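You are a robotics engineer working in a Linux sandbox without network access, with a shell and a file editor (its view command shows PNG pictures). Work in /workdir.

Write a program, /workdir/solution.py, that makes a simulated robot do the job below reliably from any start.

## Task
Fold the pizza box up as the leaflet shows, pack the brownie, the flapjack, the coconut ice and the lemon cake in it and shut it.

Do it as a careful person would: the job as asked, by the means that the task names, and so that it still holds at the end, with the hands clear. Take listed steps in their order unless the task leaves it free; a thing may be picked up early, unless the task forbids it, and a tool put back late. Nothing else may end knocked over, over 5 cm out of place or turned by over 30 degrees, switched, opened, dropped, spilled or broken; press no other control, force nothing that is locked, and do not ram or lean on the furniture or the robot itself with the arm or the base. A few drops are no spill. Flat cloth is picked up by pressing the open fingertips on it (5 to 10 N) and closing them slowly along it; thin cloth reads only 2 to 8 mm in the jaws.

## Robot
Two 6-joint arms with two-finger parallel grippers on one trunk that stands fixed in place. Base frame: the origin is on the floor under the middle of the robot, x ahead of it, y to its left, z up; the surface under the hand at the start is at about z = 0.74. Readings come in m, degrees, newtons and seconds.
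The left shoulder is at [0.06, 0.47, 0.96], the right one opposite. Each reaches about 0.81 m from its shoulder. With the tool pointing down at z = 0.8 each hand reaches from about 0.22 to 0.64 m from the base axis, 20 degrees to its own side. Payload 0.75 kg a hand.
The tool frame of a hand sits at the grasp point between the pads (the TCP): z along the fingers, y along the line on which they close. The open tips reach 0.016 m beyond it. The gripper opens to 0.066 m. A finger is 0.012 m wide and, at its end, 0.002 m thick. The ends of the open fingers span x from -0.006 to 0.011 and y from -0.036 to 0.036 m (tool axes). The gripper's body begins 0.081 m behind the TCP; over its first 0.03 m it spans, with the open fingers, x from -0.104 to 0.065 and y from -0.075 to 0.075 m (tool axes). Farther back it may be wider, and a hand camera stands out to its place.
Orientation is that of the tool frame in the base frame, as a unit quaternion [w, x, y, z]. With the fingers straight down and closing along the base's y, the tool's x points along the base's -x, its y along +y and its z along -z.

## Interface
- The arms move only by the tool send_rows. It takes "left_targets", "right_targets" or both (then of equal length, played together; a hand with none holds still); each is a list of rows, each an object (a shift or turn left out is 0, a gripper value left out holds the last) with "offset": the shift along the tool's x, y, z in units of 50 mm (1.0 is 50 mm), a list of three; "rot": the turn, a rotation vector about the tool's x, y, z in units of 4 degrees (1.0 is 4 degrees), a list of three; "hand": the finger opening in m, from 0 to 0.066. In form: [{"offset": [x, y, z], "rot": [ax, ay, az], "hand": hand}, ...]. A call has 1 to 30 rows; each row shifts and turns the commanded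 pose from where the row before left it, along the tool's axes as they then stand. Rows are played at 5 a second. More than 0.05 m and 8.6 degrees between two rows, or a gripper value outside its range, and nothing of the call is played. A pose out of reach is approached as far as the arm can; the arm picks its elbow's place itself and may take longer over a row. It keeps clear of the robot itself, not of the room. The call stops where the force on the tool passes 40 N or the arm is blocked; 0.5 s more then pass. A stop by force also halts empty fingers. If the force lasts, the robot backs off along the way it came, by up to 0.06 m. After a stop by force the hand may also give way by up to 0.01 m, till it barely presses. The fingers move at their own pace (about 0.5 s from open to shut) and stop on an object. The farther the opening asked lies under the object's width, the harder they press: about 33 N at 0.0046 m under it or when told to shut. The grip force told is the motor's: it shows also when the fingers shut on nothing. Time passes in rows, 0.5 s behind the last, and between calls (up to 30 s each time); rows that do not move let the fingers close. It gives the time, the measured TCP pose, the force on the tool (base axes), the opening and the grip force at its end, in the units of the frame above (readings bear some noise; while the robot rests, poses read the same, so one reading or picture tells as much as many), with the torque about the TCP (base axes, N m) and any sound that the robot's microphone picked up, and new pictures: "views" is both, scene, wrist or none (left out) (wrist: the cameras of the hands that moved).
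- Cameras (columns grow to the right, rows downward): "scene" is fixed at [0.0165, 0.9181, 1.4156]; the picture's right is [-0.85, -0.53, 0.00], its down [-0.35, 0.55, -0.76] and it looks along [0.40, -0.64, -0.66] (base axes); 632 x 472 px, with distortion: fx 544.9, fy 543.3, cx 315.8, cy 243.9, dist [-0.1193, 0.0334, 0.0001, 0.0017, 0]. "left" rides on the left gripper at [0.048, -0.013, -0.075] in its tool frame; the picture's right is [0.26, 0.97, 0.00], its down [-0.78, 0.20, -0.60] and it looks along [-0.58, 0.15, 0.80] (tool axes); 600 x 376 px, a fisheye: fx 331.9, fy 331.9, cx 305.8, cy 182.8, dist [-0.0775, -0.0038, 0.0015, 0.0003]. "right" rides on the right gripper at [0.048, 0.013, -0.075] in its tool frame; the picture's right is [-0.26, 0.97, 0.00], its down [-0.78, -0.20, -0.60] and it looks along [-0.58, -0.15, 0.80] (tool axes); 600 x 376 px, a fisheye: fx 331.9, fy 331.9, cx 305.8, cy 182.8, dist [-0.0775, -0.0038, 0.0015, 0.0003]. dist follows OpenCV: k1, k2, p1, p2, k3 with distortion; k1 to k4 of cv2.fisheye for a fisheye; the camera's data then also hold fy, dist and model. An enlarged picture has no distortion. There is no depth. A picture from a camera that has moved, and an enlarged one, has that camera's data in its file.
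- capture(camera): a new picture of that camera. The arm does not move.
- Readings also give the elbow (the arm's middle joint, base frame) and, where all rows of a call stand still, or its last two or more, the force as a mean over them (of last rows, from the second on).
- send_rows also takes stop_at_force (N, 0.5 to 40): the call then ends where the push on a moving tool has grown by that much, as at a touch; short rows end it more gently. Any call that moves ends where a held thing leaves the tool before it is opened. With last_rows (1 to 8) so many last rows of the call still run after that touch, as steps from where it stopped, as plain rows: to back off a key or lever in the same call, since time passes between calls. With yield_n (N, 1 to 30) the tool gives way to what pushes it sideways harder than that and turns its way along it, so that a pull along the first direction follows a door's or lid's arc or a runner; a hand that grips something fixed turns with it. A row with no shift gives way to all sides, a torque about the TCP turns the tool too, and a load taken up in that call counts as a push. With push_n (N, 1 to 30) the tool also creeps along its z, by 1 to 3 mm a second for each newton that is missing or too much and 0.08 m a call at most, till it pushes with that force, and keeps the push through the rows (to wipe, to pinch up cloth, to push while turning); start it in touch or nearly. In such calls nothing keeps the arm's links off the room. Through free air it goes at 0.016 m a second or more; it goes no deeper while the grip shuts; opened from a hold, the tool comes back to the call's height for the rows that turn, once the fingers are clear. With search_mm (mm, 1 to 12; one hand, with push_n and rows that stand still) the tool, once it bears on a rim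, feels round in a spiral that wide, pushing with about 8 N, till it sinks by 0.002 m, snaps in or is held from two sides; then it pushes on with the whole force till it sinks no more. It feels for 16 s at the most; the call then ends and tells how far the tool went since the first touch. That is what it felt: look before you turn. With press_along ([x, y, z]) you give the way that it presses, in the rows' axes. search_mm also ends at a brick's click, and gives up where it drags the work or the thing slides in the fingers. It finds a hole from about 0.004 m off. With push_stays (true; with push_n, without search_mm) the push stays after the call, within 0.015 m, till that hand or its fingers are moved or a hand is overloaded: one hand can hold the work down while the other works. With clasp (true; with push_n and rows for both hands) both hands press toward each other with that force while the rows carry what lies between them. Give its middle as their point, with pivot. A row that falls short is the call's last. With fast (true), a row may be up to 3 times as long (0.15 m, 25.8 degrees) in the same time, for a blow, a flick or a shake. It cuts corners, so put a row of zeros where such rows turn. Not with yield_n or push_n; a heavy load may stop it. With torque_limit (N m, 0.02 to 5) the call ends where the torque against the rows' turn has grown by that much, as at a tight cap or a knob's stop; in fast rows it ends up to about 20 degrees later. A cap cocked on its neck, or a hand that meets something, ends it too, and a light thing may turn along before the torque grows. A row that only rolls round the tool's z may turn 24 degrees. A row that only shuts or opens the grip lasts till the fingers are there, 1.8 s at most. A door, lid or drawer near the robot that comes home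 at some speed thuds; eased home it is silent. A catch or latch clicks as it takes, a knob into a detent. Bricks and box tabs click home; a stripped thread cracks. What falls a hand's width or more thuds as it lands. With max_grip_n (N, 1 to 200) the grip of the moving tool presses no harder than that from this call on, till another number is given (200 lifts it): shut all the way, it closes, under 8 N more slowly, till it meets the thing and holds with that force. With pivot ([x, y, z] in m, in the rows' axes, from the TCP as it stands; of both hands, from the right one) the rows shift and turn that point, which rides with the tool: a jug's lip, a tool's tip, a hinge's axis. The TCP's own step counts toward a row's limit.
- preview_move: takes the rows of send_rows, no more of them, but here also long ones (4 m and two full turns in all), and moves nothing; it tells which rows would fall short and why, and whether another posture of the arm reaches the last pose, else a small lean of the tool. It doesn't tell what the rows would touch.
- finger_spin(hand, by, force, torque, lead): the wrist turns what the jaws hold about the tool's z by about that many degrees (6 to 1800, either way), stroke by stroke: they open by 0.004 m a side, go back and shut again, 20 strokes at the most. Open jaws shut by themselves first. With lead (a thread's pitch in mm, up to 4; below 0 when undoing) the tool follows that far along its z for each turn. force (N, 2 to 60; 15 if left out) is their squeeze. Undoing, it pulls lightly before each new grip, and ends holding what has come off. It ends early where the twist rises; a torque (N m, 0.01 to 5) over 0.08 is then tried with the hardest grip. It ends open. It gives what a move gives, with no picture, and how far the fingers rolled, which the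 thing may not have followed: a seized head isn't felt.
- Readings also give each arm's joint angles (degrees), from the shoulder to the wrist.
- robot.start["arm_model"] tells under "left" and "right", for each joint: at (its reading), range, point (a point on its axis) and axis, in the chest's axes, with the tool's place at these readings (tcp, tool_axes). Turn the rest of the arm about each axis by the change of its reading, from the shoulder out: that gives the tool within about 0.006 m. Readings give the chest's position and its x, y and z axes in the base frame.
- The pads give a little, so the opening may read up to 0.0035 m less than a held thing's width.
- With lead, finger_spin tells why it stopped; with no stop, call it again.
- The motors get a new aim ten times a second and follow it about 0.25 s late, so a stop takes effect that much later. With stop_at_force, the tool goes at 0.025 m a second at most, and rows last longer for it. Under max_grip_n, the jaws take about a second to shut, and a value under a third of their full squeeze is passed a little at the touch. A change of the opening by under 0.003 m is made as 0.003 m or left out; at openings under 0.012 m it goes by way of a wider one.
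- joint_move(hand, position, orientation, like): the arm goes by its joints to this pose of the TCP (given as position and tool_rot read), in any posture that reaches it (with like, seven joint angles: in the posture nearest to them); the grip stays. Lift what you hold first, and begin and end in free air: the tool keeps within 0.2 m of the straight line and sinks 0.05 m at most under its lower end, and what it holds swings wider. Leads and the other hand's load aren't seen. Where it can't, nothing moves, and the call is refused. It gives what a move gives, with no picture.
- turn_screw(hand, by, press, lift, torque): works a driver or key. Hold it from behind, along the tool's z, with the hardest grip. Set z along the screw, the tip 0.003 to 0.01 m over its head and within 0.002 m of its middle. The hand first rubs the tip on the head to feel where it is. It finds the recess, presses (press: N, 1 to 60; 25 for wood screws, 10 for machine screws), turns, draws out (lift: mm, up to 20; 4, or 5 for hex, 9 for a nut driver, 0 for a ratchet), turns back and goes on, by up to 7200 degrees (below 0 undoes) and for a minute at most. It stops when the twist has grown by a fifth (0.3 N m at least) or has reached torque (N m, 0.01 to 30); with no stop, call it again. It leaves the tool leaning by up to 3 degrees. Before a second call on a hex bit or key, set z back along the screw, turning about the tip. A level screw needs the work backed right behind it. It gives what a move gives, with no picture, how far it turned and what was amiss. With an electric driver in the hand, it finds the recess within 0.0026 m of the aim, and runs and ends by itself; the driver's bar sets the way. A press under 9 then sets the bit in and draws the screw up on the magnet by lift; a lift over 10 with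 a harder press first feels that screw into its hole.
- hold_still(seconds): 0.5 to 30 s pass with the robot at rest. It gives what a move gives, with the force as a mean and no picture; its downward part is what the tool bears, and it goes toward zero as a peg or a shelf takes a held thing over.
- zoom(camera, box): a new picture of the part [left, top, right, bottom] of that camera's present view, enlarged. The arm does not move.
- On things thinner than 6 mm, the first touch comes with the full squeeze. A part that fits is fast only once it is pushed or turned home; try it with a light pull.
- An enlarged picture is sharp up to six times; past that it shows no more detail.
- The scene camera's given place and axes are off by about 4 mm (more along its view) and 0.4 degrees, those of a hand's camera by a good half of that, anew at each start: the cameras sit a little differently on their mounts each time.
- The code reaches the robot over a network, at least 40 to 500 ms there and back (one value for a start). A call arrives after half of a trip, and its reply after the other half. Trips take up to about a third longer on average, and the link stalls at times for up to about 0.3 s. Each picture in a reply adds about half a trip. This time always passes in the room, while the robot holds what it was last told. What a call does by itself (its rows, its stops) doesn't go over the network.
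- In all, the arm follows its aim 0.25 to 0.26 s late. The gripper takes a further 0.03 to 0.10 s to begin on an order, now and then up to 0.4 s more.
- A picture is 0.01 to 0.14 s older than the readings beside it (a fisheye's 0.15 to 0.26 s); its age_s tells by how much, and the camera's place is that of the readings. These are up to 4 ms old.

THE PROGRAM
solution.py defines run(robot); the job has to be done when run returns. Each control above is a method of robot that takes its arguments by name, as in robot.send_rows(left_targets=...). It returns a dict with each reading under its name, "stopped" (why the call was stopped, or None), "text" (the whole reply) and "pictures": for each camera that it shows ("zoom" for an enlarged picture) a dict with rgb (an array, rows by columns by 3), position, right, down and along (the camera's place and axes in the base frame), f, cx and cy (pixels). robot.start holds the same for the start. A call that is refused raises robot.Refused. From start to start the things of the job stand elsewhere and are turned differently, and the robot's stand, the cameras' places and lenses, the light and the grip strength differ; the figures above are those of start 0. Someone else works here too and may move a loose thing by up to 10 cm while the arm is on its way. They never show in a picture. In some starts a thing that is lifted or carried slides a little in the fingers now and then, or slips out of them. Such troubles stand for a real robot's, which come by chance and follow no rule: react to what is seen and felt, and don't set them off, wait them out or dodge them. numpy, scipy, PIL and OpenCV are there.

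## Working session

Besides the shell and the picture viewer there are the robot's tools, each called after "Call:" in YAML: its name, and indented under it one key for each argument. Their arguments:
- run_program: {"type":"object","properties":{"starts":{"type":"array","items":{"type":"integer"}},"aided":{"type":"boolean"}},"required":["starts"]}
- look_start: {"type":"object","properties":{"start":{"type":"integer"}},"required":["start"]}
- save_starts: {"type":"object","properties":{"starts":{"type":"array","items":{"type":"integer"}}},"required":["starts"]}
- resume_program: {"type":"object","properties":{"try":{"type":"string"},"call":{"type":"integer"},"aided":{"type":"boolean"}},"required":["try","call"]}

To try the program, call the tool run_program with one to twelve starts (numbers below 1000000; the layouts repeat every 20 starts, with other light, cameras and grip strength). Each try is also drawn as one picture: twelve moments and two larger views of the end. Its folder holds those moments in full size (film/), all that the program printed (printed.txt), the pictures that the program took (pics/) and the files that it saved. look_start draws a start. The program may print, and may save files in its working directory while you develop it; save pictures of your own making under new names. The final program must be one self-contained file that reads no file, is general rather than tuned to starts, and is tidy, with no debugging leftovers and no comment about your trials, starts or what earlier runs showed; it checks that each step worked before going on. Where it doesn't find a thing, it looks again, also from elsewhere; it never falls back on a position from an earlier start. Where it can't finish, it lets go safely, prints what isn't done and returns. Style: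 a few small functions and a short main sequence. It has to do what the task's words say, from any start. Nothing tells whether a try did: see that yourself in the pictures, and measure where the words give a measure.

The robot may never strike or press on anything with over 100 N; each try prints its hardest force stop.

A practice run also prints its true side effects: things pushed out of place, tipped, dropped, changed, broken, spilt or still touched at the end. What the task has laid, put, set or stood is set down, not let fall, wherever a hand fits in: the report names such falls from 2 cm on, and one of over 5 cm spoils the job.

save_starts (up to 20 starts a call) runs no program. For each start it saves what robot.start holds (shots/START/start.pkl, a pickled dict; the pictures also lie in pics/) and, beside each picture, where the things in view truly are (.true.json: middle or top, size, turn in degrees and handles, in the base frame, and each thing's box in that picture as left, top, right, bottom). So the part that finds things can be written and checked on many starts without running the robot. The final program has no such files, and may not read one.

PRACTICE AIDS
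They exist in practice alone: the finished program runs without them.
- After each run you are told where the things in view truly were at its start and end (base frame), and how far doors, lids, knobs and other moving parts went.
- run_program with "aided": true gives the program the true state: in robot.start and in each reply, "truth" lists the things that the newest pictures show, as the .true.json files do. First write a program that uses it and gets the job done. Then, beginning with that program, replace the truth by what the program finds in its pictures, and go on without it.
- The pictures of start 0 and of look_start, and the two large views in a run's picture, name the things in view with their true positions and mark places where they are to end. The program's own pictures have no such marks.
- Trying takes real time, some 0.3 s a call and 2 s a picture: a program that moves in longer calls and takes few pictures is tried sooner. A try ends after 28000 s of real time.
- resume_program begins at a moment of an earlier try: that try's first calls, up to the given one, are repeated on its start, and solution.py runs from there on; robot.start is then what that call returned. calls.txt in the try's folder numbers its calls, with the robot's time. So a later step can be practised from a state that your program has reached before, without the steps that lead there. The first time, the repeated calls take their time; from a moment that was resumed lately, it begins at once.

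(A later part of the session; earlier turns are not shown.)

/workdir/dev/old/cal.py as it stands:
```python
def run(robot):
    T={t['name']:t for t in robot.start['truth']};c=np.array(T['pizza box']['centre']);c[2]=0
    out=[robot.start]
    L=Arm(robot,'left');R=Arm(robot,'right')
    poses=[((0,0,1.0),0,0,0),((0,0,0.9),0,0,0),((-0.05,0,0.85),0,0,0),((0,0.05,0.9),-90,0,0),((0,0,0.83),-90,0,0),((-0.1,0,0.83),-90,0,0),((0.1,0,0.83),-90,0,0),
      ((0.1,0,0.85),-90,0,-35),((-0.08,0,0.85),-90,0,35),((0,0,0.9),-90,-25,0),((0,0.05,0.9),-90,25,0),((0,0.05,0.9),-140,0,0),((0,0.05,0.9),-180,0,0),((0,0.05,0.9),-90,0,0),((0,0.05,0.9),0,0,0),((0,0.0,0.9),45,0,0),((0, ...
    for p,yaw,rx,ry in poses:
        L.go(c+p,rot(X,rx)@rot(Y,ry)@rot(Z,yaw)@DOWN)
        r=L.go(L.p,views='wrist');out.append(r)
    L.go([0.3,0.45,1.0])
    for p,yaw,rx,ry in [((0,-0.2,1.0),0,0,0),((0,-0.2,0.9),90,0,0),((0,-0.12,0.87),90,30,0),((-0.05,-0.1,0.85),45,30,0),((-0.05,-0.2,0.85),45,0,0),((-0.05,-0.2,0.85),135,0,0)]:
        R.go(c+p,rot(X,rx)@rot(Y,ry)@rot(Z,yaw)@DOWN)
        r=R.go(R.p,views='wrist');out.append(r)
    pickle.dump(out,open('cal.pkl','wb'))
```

```bash
cd /workdir; ls; ls dev; wc -l dev/*.py; cat mk.sh sum.sh lg.sh
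```

```text
__pycache__
cache
dev
lg.sh
mk.sh
pics
runs
shots
show.py
solution.py
start0
sum.sh
tmp
arm.py
cal.py
dbg.py
e1.py
e_loc.py
e_run.py
lid.py
old
ops.py
pack.py
resume.txt
see.py
  235 dev/arm.py
   62 dev/cal.py
   92 dev/dbg.py
   74 dev/e1.py
    7 dev/e_loc.py
   16 dev/e_run.py
  101 dev/lid.py
  248 dev/ops.py
   18 dev/pack.py
  173 dev/see.py
 1026 total
#!/bin/bash
cd /workdir; out=""; for f in "$@"; do out="$out dev/$f.py"; done; cat $out > solution.py; python3 -m py_compile solution.py; date
#!/bin/bash
# compact summary of the newest run
N=600 W=170 G="${G:-seen|---|STOP|CKPT|TROUBLE|reached}" ./lg.sh $1 | python3 -c "
import sys,re
old={};out=''
for l in sys.stdin:
    l=l.strip()
    if l.startswith('=='): old={};out+='\n'+l[-12:]
    elif l.startswith('---'): out+='\n '+l[4:]+':'
    elif l.startswith('seen'):
        m=re.search(r'n \d+ \[(.*?)\] (\{.*)',l); d=dict((k,int(v)) for k,v in re.findall(r\"'(\w+)': (-?\d+)\",m[2]))
        out+=' ['+','.join(x.strip('.') for x in m[1].split())+']'+''.join(f'{k}={v} ' for k,v in d.items() if abs(v-old.get(k,0))>2); old.update({k:v for k,v in d.items() if abs(v-old.get(k,0))>2})
    elif l.startswith('STOP'): out+=' STOP'+(re.findall(r'at (\d+) N',l) or ['slip'])[0]
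    elif l.startswith('reached'): out+=' r'+l[8:].replace(' true ','/')
    else: out+=' '+l
print(out)"
#!/bin/bash
# lg.sh [start] : log of the newest run (env N,F,W,G=grep pattern,R=run)
n=${R:-$(ls /workdir/runs | tail -1 | cut -c1-3)}
for d in /workdir/runs/${n}_start${1:-*}; do echo "== $d"; sed 's/stopped (\(left\|right\) hand): the held thing left.*/SLIP/' $d/log.txt | grep -E -e "${G:-.}" | cut -c1-${W:-170} | tail -n +${F:-1} | head -${N:-80}; done
```

```bash
cd /workdir; cat dev/arm.py
```

```text
"""Fold the pizza box, pack the four cakes and shut it.

Lengths are in mm and angles in degrees. The world frame is the base frame with z = 0 on the table.
The box frame has its origin in the middle of the box's floor, v toward the lid and u across.
"""
import cv2
import numpy as np
from scipy.ndimage import map_coordinates
from scipy.optimize import least_squares
from scipy.spatial.transform import Rotation

X, Y, Z = np.eye(3)
TABLE = 740.0
DOWN = np.diag([-1.0, 1.0, -1.0])
OPEN = 66.0


class Trouble(Exception):
    """A step that cannot be done."""


def rot(axis, degrees=1.0):
    return cv2.Rodrigues(np.asarray(axis, float) * np.radians(degrees))[0]


def rotvec(R):
    return Rotation.from_matrix(R).as_rotvec(degrees=True)


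def sin(degrees):
    return np.sin(np.radians(degrees))


def cos(degrees):
    return np.cos(np.radians(degrees))


def atan(y, x):
    return np.degrees(np.arctan2(y, x))


def norm(v):
    return np.linalg.norm(v, axis=-1)


def vec(*values):
    return np.array(values, float)


# ------------------------------------------------------------------ arms
UPPER, FORE, WRIST = np.hypot(60, 300), 300.0, 199.7
TIP = vec(2.5, 0, 16)
FLANGE = np.array([[0, 0, 1], [0, 1, 0], [-1, 0, 0.0]])
LIMITS = np.array([[-175, 175], [-102, 68], [24, 176], [-172, 172], [8, 124], [-172, 172.0]])
NEUTRAL = vec(0, 0, 90, 0, 60, 0)
STIFFNESS = vec(43, 265, 227, 10, 60, 10)
SAG = vec(0, 2.3, 2.0, 5, 4, 0)


def tool(yaw, lean=0, toward=0):
    """Fingers down, turned by `yaw`, with the wrist leaning toward the compass direction `toward`."""
    return rot(vec(-sin(toward), cos(toward), 0), lean) @ rot(Z, yaw) @ DOWN


def shoulder(side):
    return vec(60, 470 * side, 960 - TABLE)


def kinematics(side, q):
    """The point between the fingertips, the tool's axes, and each joint's axis and place."""
    p, R, joints = shoulder(side), np.eye(3), []
    links = (0 * X, vec(60, 0, 300), 0 * X, FORE * X, 0 * X, WRIST * X + FLANGE @ TIP)
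    for axis, angle, link in zip((-side * Z, Y, Y, -side * X, Y, -side * X), q - vec(0, 0, 90, 0, 0, 0), links):
        joints.append((R @ axis, p))
        R = R @ rot(axis, angle)
        p = p + R @ link
    return p, R @ FLANGE, np.array(joints)


def posture(side, p, R, near=NEUTRAL):
    """The joint angles that put the fingertips at p with axes R, with the wrist's rolls nearest to `near`."""
    w = p - R @ (TIP + WRIST * Z) - shoulder(side)
    d = min(norm(w), UPPER + FORE - 1e-3)
    rise = atan(w[2], norm(w[:2]))
    a = np.degrees(np.arccos((UPPER ** 2 + d ** 2 - FORE ** 2) / (2 * UPPER * d)))
    b = np.degrees(np.arccos((FORE ** 2 + d ** 2 - UPPER ** 2) / (2 * FORE * d)))
    q0, q1 = -side * atan(w[1], w[0]), 90 - rise - a - atan(60, 300)
    M = (rot(Z, -side * q0) @ rot(Y, b - rise)).T @ R @ FLANGE.T
    q = vec(q0, q1, b - rise - q1 + 90, -side * atan(M[1, 0], -M[2, 0]), atan(norm(M[1:, 0]), M[0, 0]),
            -side * atan(M[0, 1], M[0, 2]))
    return near + (q - near + 180) % 360 - 180


def slack(q):
    """Degrees left to the nearest joint limit or to a straight wrist."""
    return min(np.min(q - LIMITS[:, 0]), np.min(LIMITS[:, 1] - q))


def push(force, lever=0 * X):
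    """The load of a force (N) that the hand is to exert at `lever` from the fingertips' middle."""
    return np.r_[force, np.cross(lever, force) / 1000]


FREE = push(0 * X)


class Hand:
    """One arm, commanded in true poses: joint offsets, sag, friction and softness are allowed for.

    A waypoint is (fingertips' middle, tool axes, opening, load), with the load as `push` gives it."""

    def __init__(self, robot, name):
        self.robot, self.name, self.side = robot, name, 1 if name == 'left' else -1
        self.offsets, self.mount_error, self.opening = np.zeros(6), np.zeros(6), OPEN
        self.read(robot.start)
        picture, (p, R, _) = robot.start['pictures'][name], kinematics(self.side, self.q)
        axes = np.transpose([picture['right'], picture['down'], picture['along']])
        self.mount = (R.T @ (1000 * np.array(picture['position']) - TABLE * Z - p),
                      R.T @ Rotation.from_matrix(axes).as_matrix())
        self.sync()

    def read(self, reply):
        get = lambda key: np.array(reply[f'{self.name}_{key}'])
        R = Rotation.from_quat(get('tool_rot'), scalar_first=True).as_matrix()
        self.q = posture(self.side, 1000 * get('position') - TABLE * Z + R @ TIP, R, np.delete(get('joint angles'), 2))
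        self.reply, self.force, self.moment = reply, get('ft_force'), get('moment')
        self.gap, self.squeeze = 1000 * get('opening'), get('gripper_force')

    def sync(self):
        """Command the pose that the arm is in, so that the rows have a known pose to count from."""
        self.aim, self.load, self.lead, self.trim = self.q.copy(), FREE, np.zeros(6), np.zeros(6)
        self.sent = self.q + self.give(self.q, FREE)[0]
        p, R, _ = kinematics(self.side, self.sent)
        self.read(self.robot.joint_move(
            hand=self.name, position=list((p - R @ TIP + TABLE * Z) / 1000), like=list(np.insert(self.sent, 2, 0)),
            orientation=list(Rotation.from_matrix(R).as_quat(scalar_first=True))))

    def give(self, q, load):
        """How far each joint must be commanded past q to bear the arm and the load, and the play of its friction."""
        p, R, joints = kinematics(self.side, q)
        tip, mass = (np.cross(joints[:, 0], point - joints[:, 1]) / 1000 for point in (p, p - 116 * R[:, 2]))
        bend = np.degrees(np.c_[tip, joints[:, 0]] @ load / STIFFNESS)
        return SAG * mass[:, 2] + bend, vec(0.23, 1.58 * abs(mass[1, 2]), 0.45, 0.17, 0.13, 0.3)

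    def pose(self):
        return kinematics(self.side, self.q + self.offsets)[:2]

    def goal(self):
        return kinematics(self.side, self.aim + self.offsets)[:2]

    def camera(self, q, offsets, mount_error):
        p, R, _ = kinematics(self.side, q + offsets)
        return p + R @ (self.mount[0] + mount_error[:3]), R @ rot(mount_error[3:]) @ self.mount[1]

    def rows(self, q, opening, load):
        """One row to the joint angles q, or two where one would be too long."""
        give, play = self.give(q, load)
        self.lead = np.clip(self.lead + 3 * (q - self.aim), -play, play)
        p0, R0, _ = kinematics(self.side, self.sent)
        self.aim, self.load, self.sent = q, load, q + give + self.trim + self.lead
        p1, R1, _ = kinematics(self.side, self.sent)
        shift, turn = R0.T @ (p1 - R1 @ TIP - p0 + R0 @ TIP), rotvec(R0.T @ R1)
        n = int(max(norm(shift) / 49, norm(turn) / 8.5)) + 1
        grip = {} if opening is None else {'hand': float(np.clip(opening, 0, OPEN)) / 1000}
        self.opening = self.opening if opening is None else opening
        return [{'offset': list(shift @ rot(turn, i / n) / 50 / n), 'rot': list(turn / 4 / n), **grip} for i in range(n)]

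    def steps(self, waypoints, step):
        """Joint angles, opening and load for each row along straight lines through the waypoints."""
        q, p0, R0, g0, f0 = self.aim + self.offsets, *self.goal(), self.opening, self.load
        for p, R, g, f in waypoints:
            r, t = rotvec(R @ R0.T), 0
            dt = full = 1 / np.ceil(max(norm(p - p0) / step, norm(r) / 7.6, 0.1))
            while t < 1 - 1e-6:
                s = min(1, t + dt)
                then = posture(self.side, p0 + s * (p - p0), rot(r, s) @ R0, q)
                if slack(then - self.offsets) < min(0, slack(q - self.offsets) - 0.5):
                    raise Trouble(f'the {self.name} arm cannot reach far enough')
                if abs(then - q).max() > 16:
                    dt /= 2
                    continue
                q, t, dt = then, s, min(full, 2 * dt)
                yield q - self.offsets, None if g is None else g0 + s * (g - g0), f0 + s * (f - f0)
            p0, R0, g0, f0 = p, R, g0 if g is None else g, f

    def play(self, steps, **options):
        """Play the steps; tells whether they ran to their end."""
        rows = [row for step in list(steps) for row in self.rows(*step)]
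        for i in range(0, len(rows), 30):
            self.read(self.robot.send_rows(**{self.name + '_targets': rows[i:i + 30]}, **options))
            if self.reply['stopped'] or 'out of reach' in self.reply['text']:
                self.sync()
                return False
        return True

    def move(self, *waypoints, step=35, **options):
        return self.play(self.steps(waypoints, step), **options)

    def go(self, p, R=None, opening=None, load=FREE, **options):
        return self.move((p, self.goal()[1] if R is None else R, opening, load), **options)

    def grip(self, opening, newtons):
        return self.play([(self.aim, opening, self.load)], max_grip_n=newtons)

    def travel(self, p, R, opening=None, height=110):
        """Go up, swing across above the work by the joints, and go down to p."""
        here, attitude = self.goal()
        steps = list(self.steps([(vec(*here[:2], height), attitude, None, FREE)], 40)) if here[2] < height - 5 else []
        start = steps[-1][0] if steps else self.aim
        end = posture(self.side, vec(*p[:2], max(height, p[2])), R) - self.offsets
        if slack(end) < 0:
            raise Trouble(f'the {self.name} arm cannot reach far enough')
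        way = [kinematics(self.side, start + t * (end - start)) for t in np.linspace(0, 1, 11)]
        pace = max(max(norm(a[0] - b[0]) / 42, norm(rotvec(a[1].T @ b[1])) / 7.8) for a, b in zip(way, way[1:]))
        n = int(max(10 * pace, abs(end - start).max() / 16)) + 1
        self.trim = np.zeros(6)
        done = self.play(steps + [(start + t * (end - start), opening, FREE) for t in np.arange(1, n + 1) / n])
        return done and (p[2] >= height or self.go(p, R))

    def settle(self, tolerance=1.2):
        """Correct the joints that have stuck short of their aim or run past it."""
        for _ in range(4):
            if norm(self.pose()[0] - self.goal()[0]) < tolerance:
                return
            error, play = self.aim - self.q, self.give(self.aim, self.load)[1]
            lead = np.where(abs(error) > (0.07, 0.07, 0.08, 0.2, 0.15, 0.5), play * np.sign(error), self.lead)
            self.trim += np.where(lead * np.sign(error) - self.lead * np.sign(error) > play, -0.5 * lead, 0.8 * error)
            self.lead = lead
            self.play([(self.aim, None, self.load)])

    def look(self):
        self.play([(self.aim, None, self.load)])
        return View(self.robot.capture(camera=self.name)['pictures'][self.name], self)
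```

```bash
cd /workdir; cat dev/see.py dev/cal.py
```

```text
# ------------------------------------------------------------------ the box as hinged panels
def mirrored(half):
    return half + [(-u, v) for u, v in half[::-1]]


def make_panels():
    """name: (parent, middle of its crease, direction from the crease outward, outline), all as laid flat."""
    panels = {
        'floor': (None, (0, 0), 0, mirrored([(86.5, -91.6), (86.5, 91.6)])),
        'front': ('floor', (0, -91.6), -90, mirrored([(88.5, -142.6), (88.5, -91.6)])),
        'top': ('front', (0, -142.6), -90, mirrored([(84.5, -149.3), (84.5, -142.6)])),
        'inner': ('top', (0, -149.3), -90, mirrored([(31, -198), (32, -201), (64, -201), (65, -198), (82, -198),
                                                     (84.5, -149.3)])),
        'back': ('floor', (0, 91.6), 90, mirrored([(87, 91.6), (87, 143)])),
        'lid': ('back', (0, 143), 90, mirrored([(81.6, 143), (81.6, 316)])),
        'flap': ('lid', (0, 316), 90, mirrored([(78, 316), (66.5, 358.5)]))}
    wing = [(81.6, 150), (91, 151.5), (99, 156), (108, 166), (117, 179), (126, 196), (126, 293), (81.6, 309.5)]
    ear = [(90, 88.3), (136.5, 88.3), (136.5, 127), (126, 147.5), (90, 147.5)]
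    for name, s in (('near', -1), ('far', 1)):
        outline = [(86.5 * s, -88.3), (138 * s, -88.3), (138 * s, 88.3), (86.5 * s, 88.3)]
        panels[f'{name} side'] = ('floor', (86.5 * s, 0), 90 - 90 * s, outline)
        panels[f'{name} wing'] = ('lid', (81.6 * s, 245), 90 - 90 * s, [(u * s, v) for u, v in wing])
        for end, e in (('front', -1), ('back', 1)):
            panels[f'{name} {end} ear'] = (f'{name} side', (113 * s, 88.3 * e), 90 * e, [(u * s, v * e) for u, v in ear])
    return panels


def edge_points(outline):
    """Points along an outline in the card's middle plane, with their outward normals."""
    corners = np.c_[outline, np.full(len(outline), 1.5)]
    sense = np.sign(cv2.contourArea(np.float32(outline), True))
    found = [(a + (b - a) * s / norm(b - a), sense * np.cross(b - a, Z) / norm(b - a))
             for a, b in zip(corners, np.roll(corners, -1, 0)) for s in np.arange(3, norm(b - a) - 2, 4)]
    return np.array(found).transpose(1, 0, 2)


PANELS = make_panels()
NAMES = list(PANELS)
EDGES = [edge_points(outline) for *_, outline in PANELS.values()]
EDGE_OWNER = np.concatenate([np.full(edge.shape[1], i) for i, edge in enumerate(EDGES)])
EDGE_POINT, EDGE_NORMAL = np.concatenate(EDGES, 1)


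class Box:
    """Where the box lies (x, y, yaw) and how far each of its creases is folded."""

    def __init__(self, place, folds=None):
        self.place, self.folds = np.array(place, float), dict(folds or dict.fromkeys(NAMES, 0.0))

    def axes(self):
        return rot(Z, self.place[2])

    def at(self, u, v, z=0):
        return vec(*self.place[:2], 0) + self.axes() @ vec(u, v, z)

    def frames(self):
        """For each panel, the turn and shift that take it from the flat blank into the world."""
        frames = {None: (self.axes(), self.at(0, 0))}
        for name, (parent, crease, outward, _) in PANELS.items():
            (R, t), pivot = frames[parent], vec(*crease, 1.5)
            fold = rot(vec(sin(outward), -cos(outward), 0), self.folds[name])
            frames[name] = R @ fold, t + R @ (pivot - fold @ pivot)
        return [np.array([frames[name][k] for name in NAMES]) for k in (0, 1)]

    def edges(self, eye, which=slice(None)):
        """Edge points as they show from `eye`, their outward normals and the directions they run in."""
        R, t = (part[EDGE_OWNER[which]] for part in self.frames())
        p, out = np.einsum('nij,nj->ni', R, EDGE_POINT[which]) + t, np.einsum('nij,nj->ni', R, EDGE_NORMAL[which])
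        face = R[:, :, 2] * np.sign(np.sum(R[:, :, 2] * (eye - p), 1))[:, None]
        return p + 1.5 * face * (np.sum(out * (eye - p), 1) < 0)[:, None], out, np.cross(face, out)

    def covers(self, eye, points):
        """Whether the rays from `eye` through the points meet the box."""
        hit = np.zeros(len(points), bool)
        for (*_, outline), R, t in zip(PANELS.values(), *self.frames()):
            o, d = (eye - t) @ R, (points - eye) @ R
            s = (1.5 - o[2]) / (d[:, 2] + 1e-9)
            hull = cv2.convexHull(np.float32(outline))[:, 0]
            a, b = np.roll(hull, -1, 0) - hull, (o + s[:, None] * d)[:, None, :2] - hull
            hit |= (s > 0) & np.all(a[:, 0] * b[..., 1] > a[:, 1] * b[..., 0], 1)
        return hit

    def outline(self, eye):
        """The edge points on the box's silhouette from `eye`, and unit steps from them away from the box."""
        p, out, along = self.edges(eye)
        away = np.cross(along, p - eye)
        away *= (np.sign(np.sum(away * out, 1)) / norm(away))[:, None]
        which = np.flatnonzero(~self.covers(eye, p + 3 * away) & ~self.covers(eye, p + 7 * away))
        return which, p[which], away[which]


# ------------------------------------------------------------------ seeing the box
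class View:
    """A hand camera's picture. `warmth` is positive on card, negative on the table and near 0 elsewhere."""

    def __init__(self, picture, hand):
        self.picture, self.hand, self.q = picture, hand, hand.q.copy()
        self.eye, self.axes = hand.camera(self.q, hand.offsets, hand.mount_error)
        self.rgb = cv2.GaussianBlur(np.float32(picture['rgb']), (0, 0), 0.7)
        self.contrast = self.rgb[..., 0] - self.rgb[..., 2]
        self.warmth = self.contrast / (self.rgb.sum(2) + 60)
        self.kind = np.float32(self.warmth > 0.085) - np.float32(self.warmth < -0.04)

    def project(self, points, nudge=np.zeros(6)):
        """Pixels of world points; `nudge` shifts and turns the camera about the hand's fingertips."""
        pivot = self.eye + self.axes @ vec(0, 30, 100)
        d = ((points - pivot - nudge[:3]) @ rot(nudge[3:]) + pivot - self.eye) @ self.axes
        r, c = norm(d[..., :2]) + 1e-9, self.picture
        t = np.minimum(np.arctan2(r, d[..., 2]), 1.5)
        t = t * np.polyval([*c['dist'][3::-1], 1], t * t) / r
        return d[..., :2] * t[..., None] * (c['f'], c['fy']) + (c['cx'], c['cy'])

    def sample(self, image, pixels, order=1):
        return map_coordinates(image, [pixels[..., 1], pixels[..., 0]], order=order)

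    def score(self, box):
        """How much of the box's silhouette has card just inside and table just outside, less what has not."""
        _, p, away = box.outline(self.eye)
        inside, outside = (self.sample(self.kind, self.project(p + s * away), 0) for s in (-3, 3))
        return np.sum((inside > 0) & (outside < 0)) - np.sum((inside < 0) | (outside > 0))

    def search(self, box, reach, spin):
        """Move the box to the best of a grid of places around its own."""
        _, p, away = box.outline(self.eye)
        steps = np.arange(-reach, reach + 1, 10.0)
        shifts = np.stack(np.meshgrid(steps, steps, [0]), -1).reshape(-1, 1, 3)
        centre, best = box.at(0, 0), (-np.inf, 0)
        for turn in np.arange(-spin, spin + 1, 3.0):
            inside, outside = (self.sample(self.kind, self.project(
                (p[::4] + s * away[::4] - centre) @ rot(Z, turn).T + centre + shifts), 0) for s in (-9, 9))
            scores = np.sum((inside > 0) & (outside < 0), 1) - 0.5 * np.sum((inside < 0) | (outside > 0), 1)
            if scores.max() > best[0]:
                best = scores.max(), vec(*shifts[scores.argmax(), 0, :2], turn)
        box.place += best[1]

    def edge_offsets(self, pixels, normals, reach):
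        """Distances along the normals to the nearest change from card to table (NaN where there is none)."""
        steps = np.arange(-reach - 3, reach + 3.1, 0.5)
        line = pixels[:, None] + steps[:, None] * normals[:, None]
        contrast, kind = self.sample(self.contrast, line), self.sample(self.kind, line, 0)
        slope = contrast[:, 4:-8] - contrast[:, 8:-4]
        strength = np.where((kind[:, :-12] > 0) & (kind[:, 12:] < 0), slope, 0) * (1 - 0.3 * abs(steps[6:-6]) / reach)
        rows, best = np.arange(len(pixels)), np.clip(strength.argmax(1), 1, slope.shape[1] - 2)
        before, at, after = (slope[rows, best + k] for k in (-1, 0, 1))
        fine = np.clip(0.5 * (before - after) / np.minimum(before - 2 * at + after, -1e-3), -1, 1)
        return np.where(strength[rows, best] > 10, steps[6:-6][best] + 0.5 * fine, np.nan)

    def fit(self, box, place_sd, camera_sd, fold_sd):
        """Fit the box's place, its folds and the camera to the silhouette.

        Returns the fitted box, the camera's nudge, the covariance and the number of edge points that agree."""
        names = list(fold_sd)
        sd = np.r_[np.repeat(place_sd, (2, 1)), np.repeat(camera_sd, 3), [fold_sd[name] for name in names]]
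        x = np.zeros(len(sd))
        model = lambda x: Box(box.place + x[:3], {**box.folds, **{n: box.folds[n] + d for n, d in zip(names, x[9:])}})
        for reach in (30, 20, 12, 7, 4, 3):
            which, p, away = model(x).outline(self.eye)
            pixels = self.project(p, x[3:9])
            normals = self.project(p + away, x[3:9]) - pixels
            normals /= norm(normals)[:, None] + 1e-9
            offsets = self.edge_offsets(pixels, normals, reach)
            which, pixels, normals, offsets = (a[np.isfinite(offsets)] for a in (which, pixels, normals, offsets))
            J = np.transpose([np.sum((self.project(model(y).edges(self.eye, which)[0], y[3:9]) - pixels) * normals, 1)
                              for y in x + 1e-4 * np.eye(len(x))]) / 1e-4
            step, scale = np.zeros(len(x)), max(0.6, reach / 6)
            for _ in range(10):
                weight = 0.3 / (scale ** 2 + (offsets - J @ step) ** 2)
                information = J.T @ (J * weight[:, None]) + np.diag(sd ** -2.0)
                step = np.linalg.solve(information, J.T @ (weight * offsets) - x / sd ** 2)
            x = x + step
        return model(x), x[3:9], np.linalg.inv(information), np.sum(abs(offsets - J @ step) < 1.2)


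# ------------------------------------------------------------------ calibration
def sighting(view, box):
    """The camera's pose in the box frame, measured in one picture of the flat blank, with its covariance."""
    _, nudge, covariance, support = view.fit(box, (0.01, 0.01), (20, 5), {})
    pivot, R = view.eye + view.axes @ vec(0, 30, 100) + nudge[:3], rot(nudge[3:]) @ view.axes
    noise = covariance[3:9, 3:9] + np.diag(np.repeat([0.9, 0.2], 3) ** 2)
    B = box.axes()
    return view.hand, view.q, (pivot - box.at(0, 0)) @ B, B.T @ R, np.linalg.inv(np.linalg.cholesky(noise)), support


def adjust(hands, box, sightings):
    """Find the joint offsets, camera mounts and box place that explain the sightings; returns their misfits."""
    def misfits(x):
        B, errors = rot(Z, x[2]), []
        for hand, q, pivot, R, whiten, _ in sightings:
            eye, axes = hand.camera(q, *x[3:].reshape(2, 2, 6)[hands.index(hand)])
            shift = B @ pivot + vec(*x[:2], 0) - eye - axes @ vec(0, 30, 100)
            errors.append(whiten @ np.r_[shift, rotvec(B @ R @ axes.T)])
        return np.array(errors)

    sd = np.tile(np.repeat([2.5, 2.5, 0.3], (6, 3, 3)), 2)
    x = np.r_[box.place, np.ravel([(hand.offsets, hand.mount_error) for hand in hands])]
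    x = least_squares(lambda x: np.r_[misfits(x).ravel(), x[3:] / sd], x, loss='soft_l1', f_scale=2, ftol=1e-4).x
    box.place = x[:3]
    for hand, (offsets, mount_error) in zip(hands, x[3:].reshape(2, 2, 6)):
        hand.offsets, hand.mount_error = offsets, mount_error
    return norm(misfits(x))


def park(hand):
    hand.travel(vec(270, 400 * hand.side, 200), tool(0), OPEN, height=max(130, hand.goal()[0][2]))


# Viewpoints: x, y from the box's middle, z, then yaw, lean and the direction of the lean.
SURVEY = {'left': [(290, 110, 170, 0, 0, 0), (340, 220, 130, -90, 0, 0), (380, 320, 150, -120, 20, 90),
                   (300, 100, 120, -90, 35, 0), (400, 100, 120, -90, 35, 180), (330, 0, 130, 0, 30, 90),
                   (330, 40, 130, 90, 10, 90), (330, 200, 140, 90, 30, 90), (300, 260, 140, 0, 25, -90)],
          'right': [(300, -250, 200, 60, 10, -110), (340, -260, 130, 90, 0, 0), (300, -170, 130, 0, 30, -90),
                    (330, -150, 130, -90, 40, -110), (380, -220, 150, 130, 20, 180), (260, -220, 140, 45, 20, 0)]}


def calibrate(left, right):
    """Find the flat blank and use it as a target to calibrate both arms and their cameras."""
    box, sightings = Box((350, 200, 0)), []
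    left.travel(vec(270, 240, 260), tool(0), OPEN)
    left.look().search(box, 200, 45)
    for hand in (left, right):
        for i, (x, dy, z, *attitude) in enumerate(SURVEY[hand.name]):
            p, R = vec(x, box.place[1] + dy, z), tool(*attitude)
            while slack(posture(hand.side, p, R)) < 6 and abs(p[1]) < 470:
                p[1] += 20 * hand.side
            hand.travel(p, R)
            view, seen = hand.look(), Box(box.place)
            if i < 3:
                view.search(seen, 50, 9)
            sightings.append(sighting(view, seen))
            misfit = adjust([left, right], box, [s for s in sightings if s[-1] > 40])
        park(hand)
    log([int(s[-1]) for s in sightings], misfit)
    return box
```

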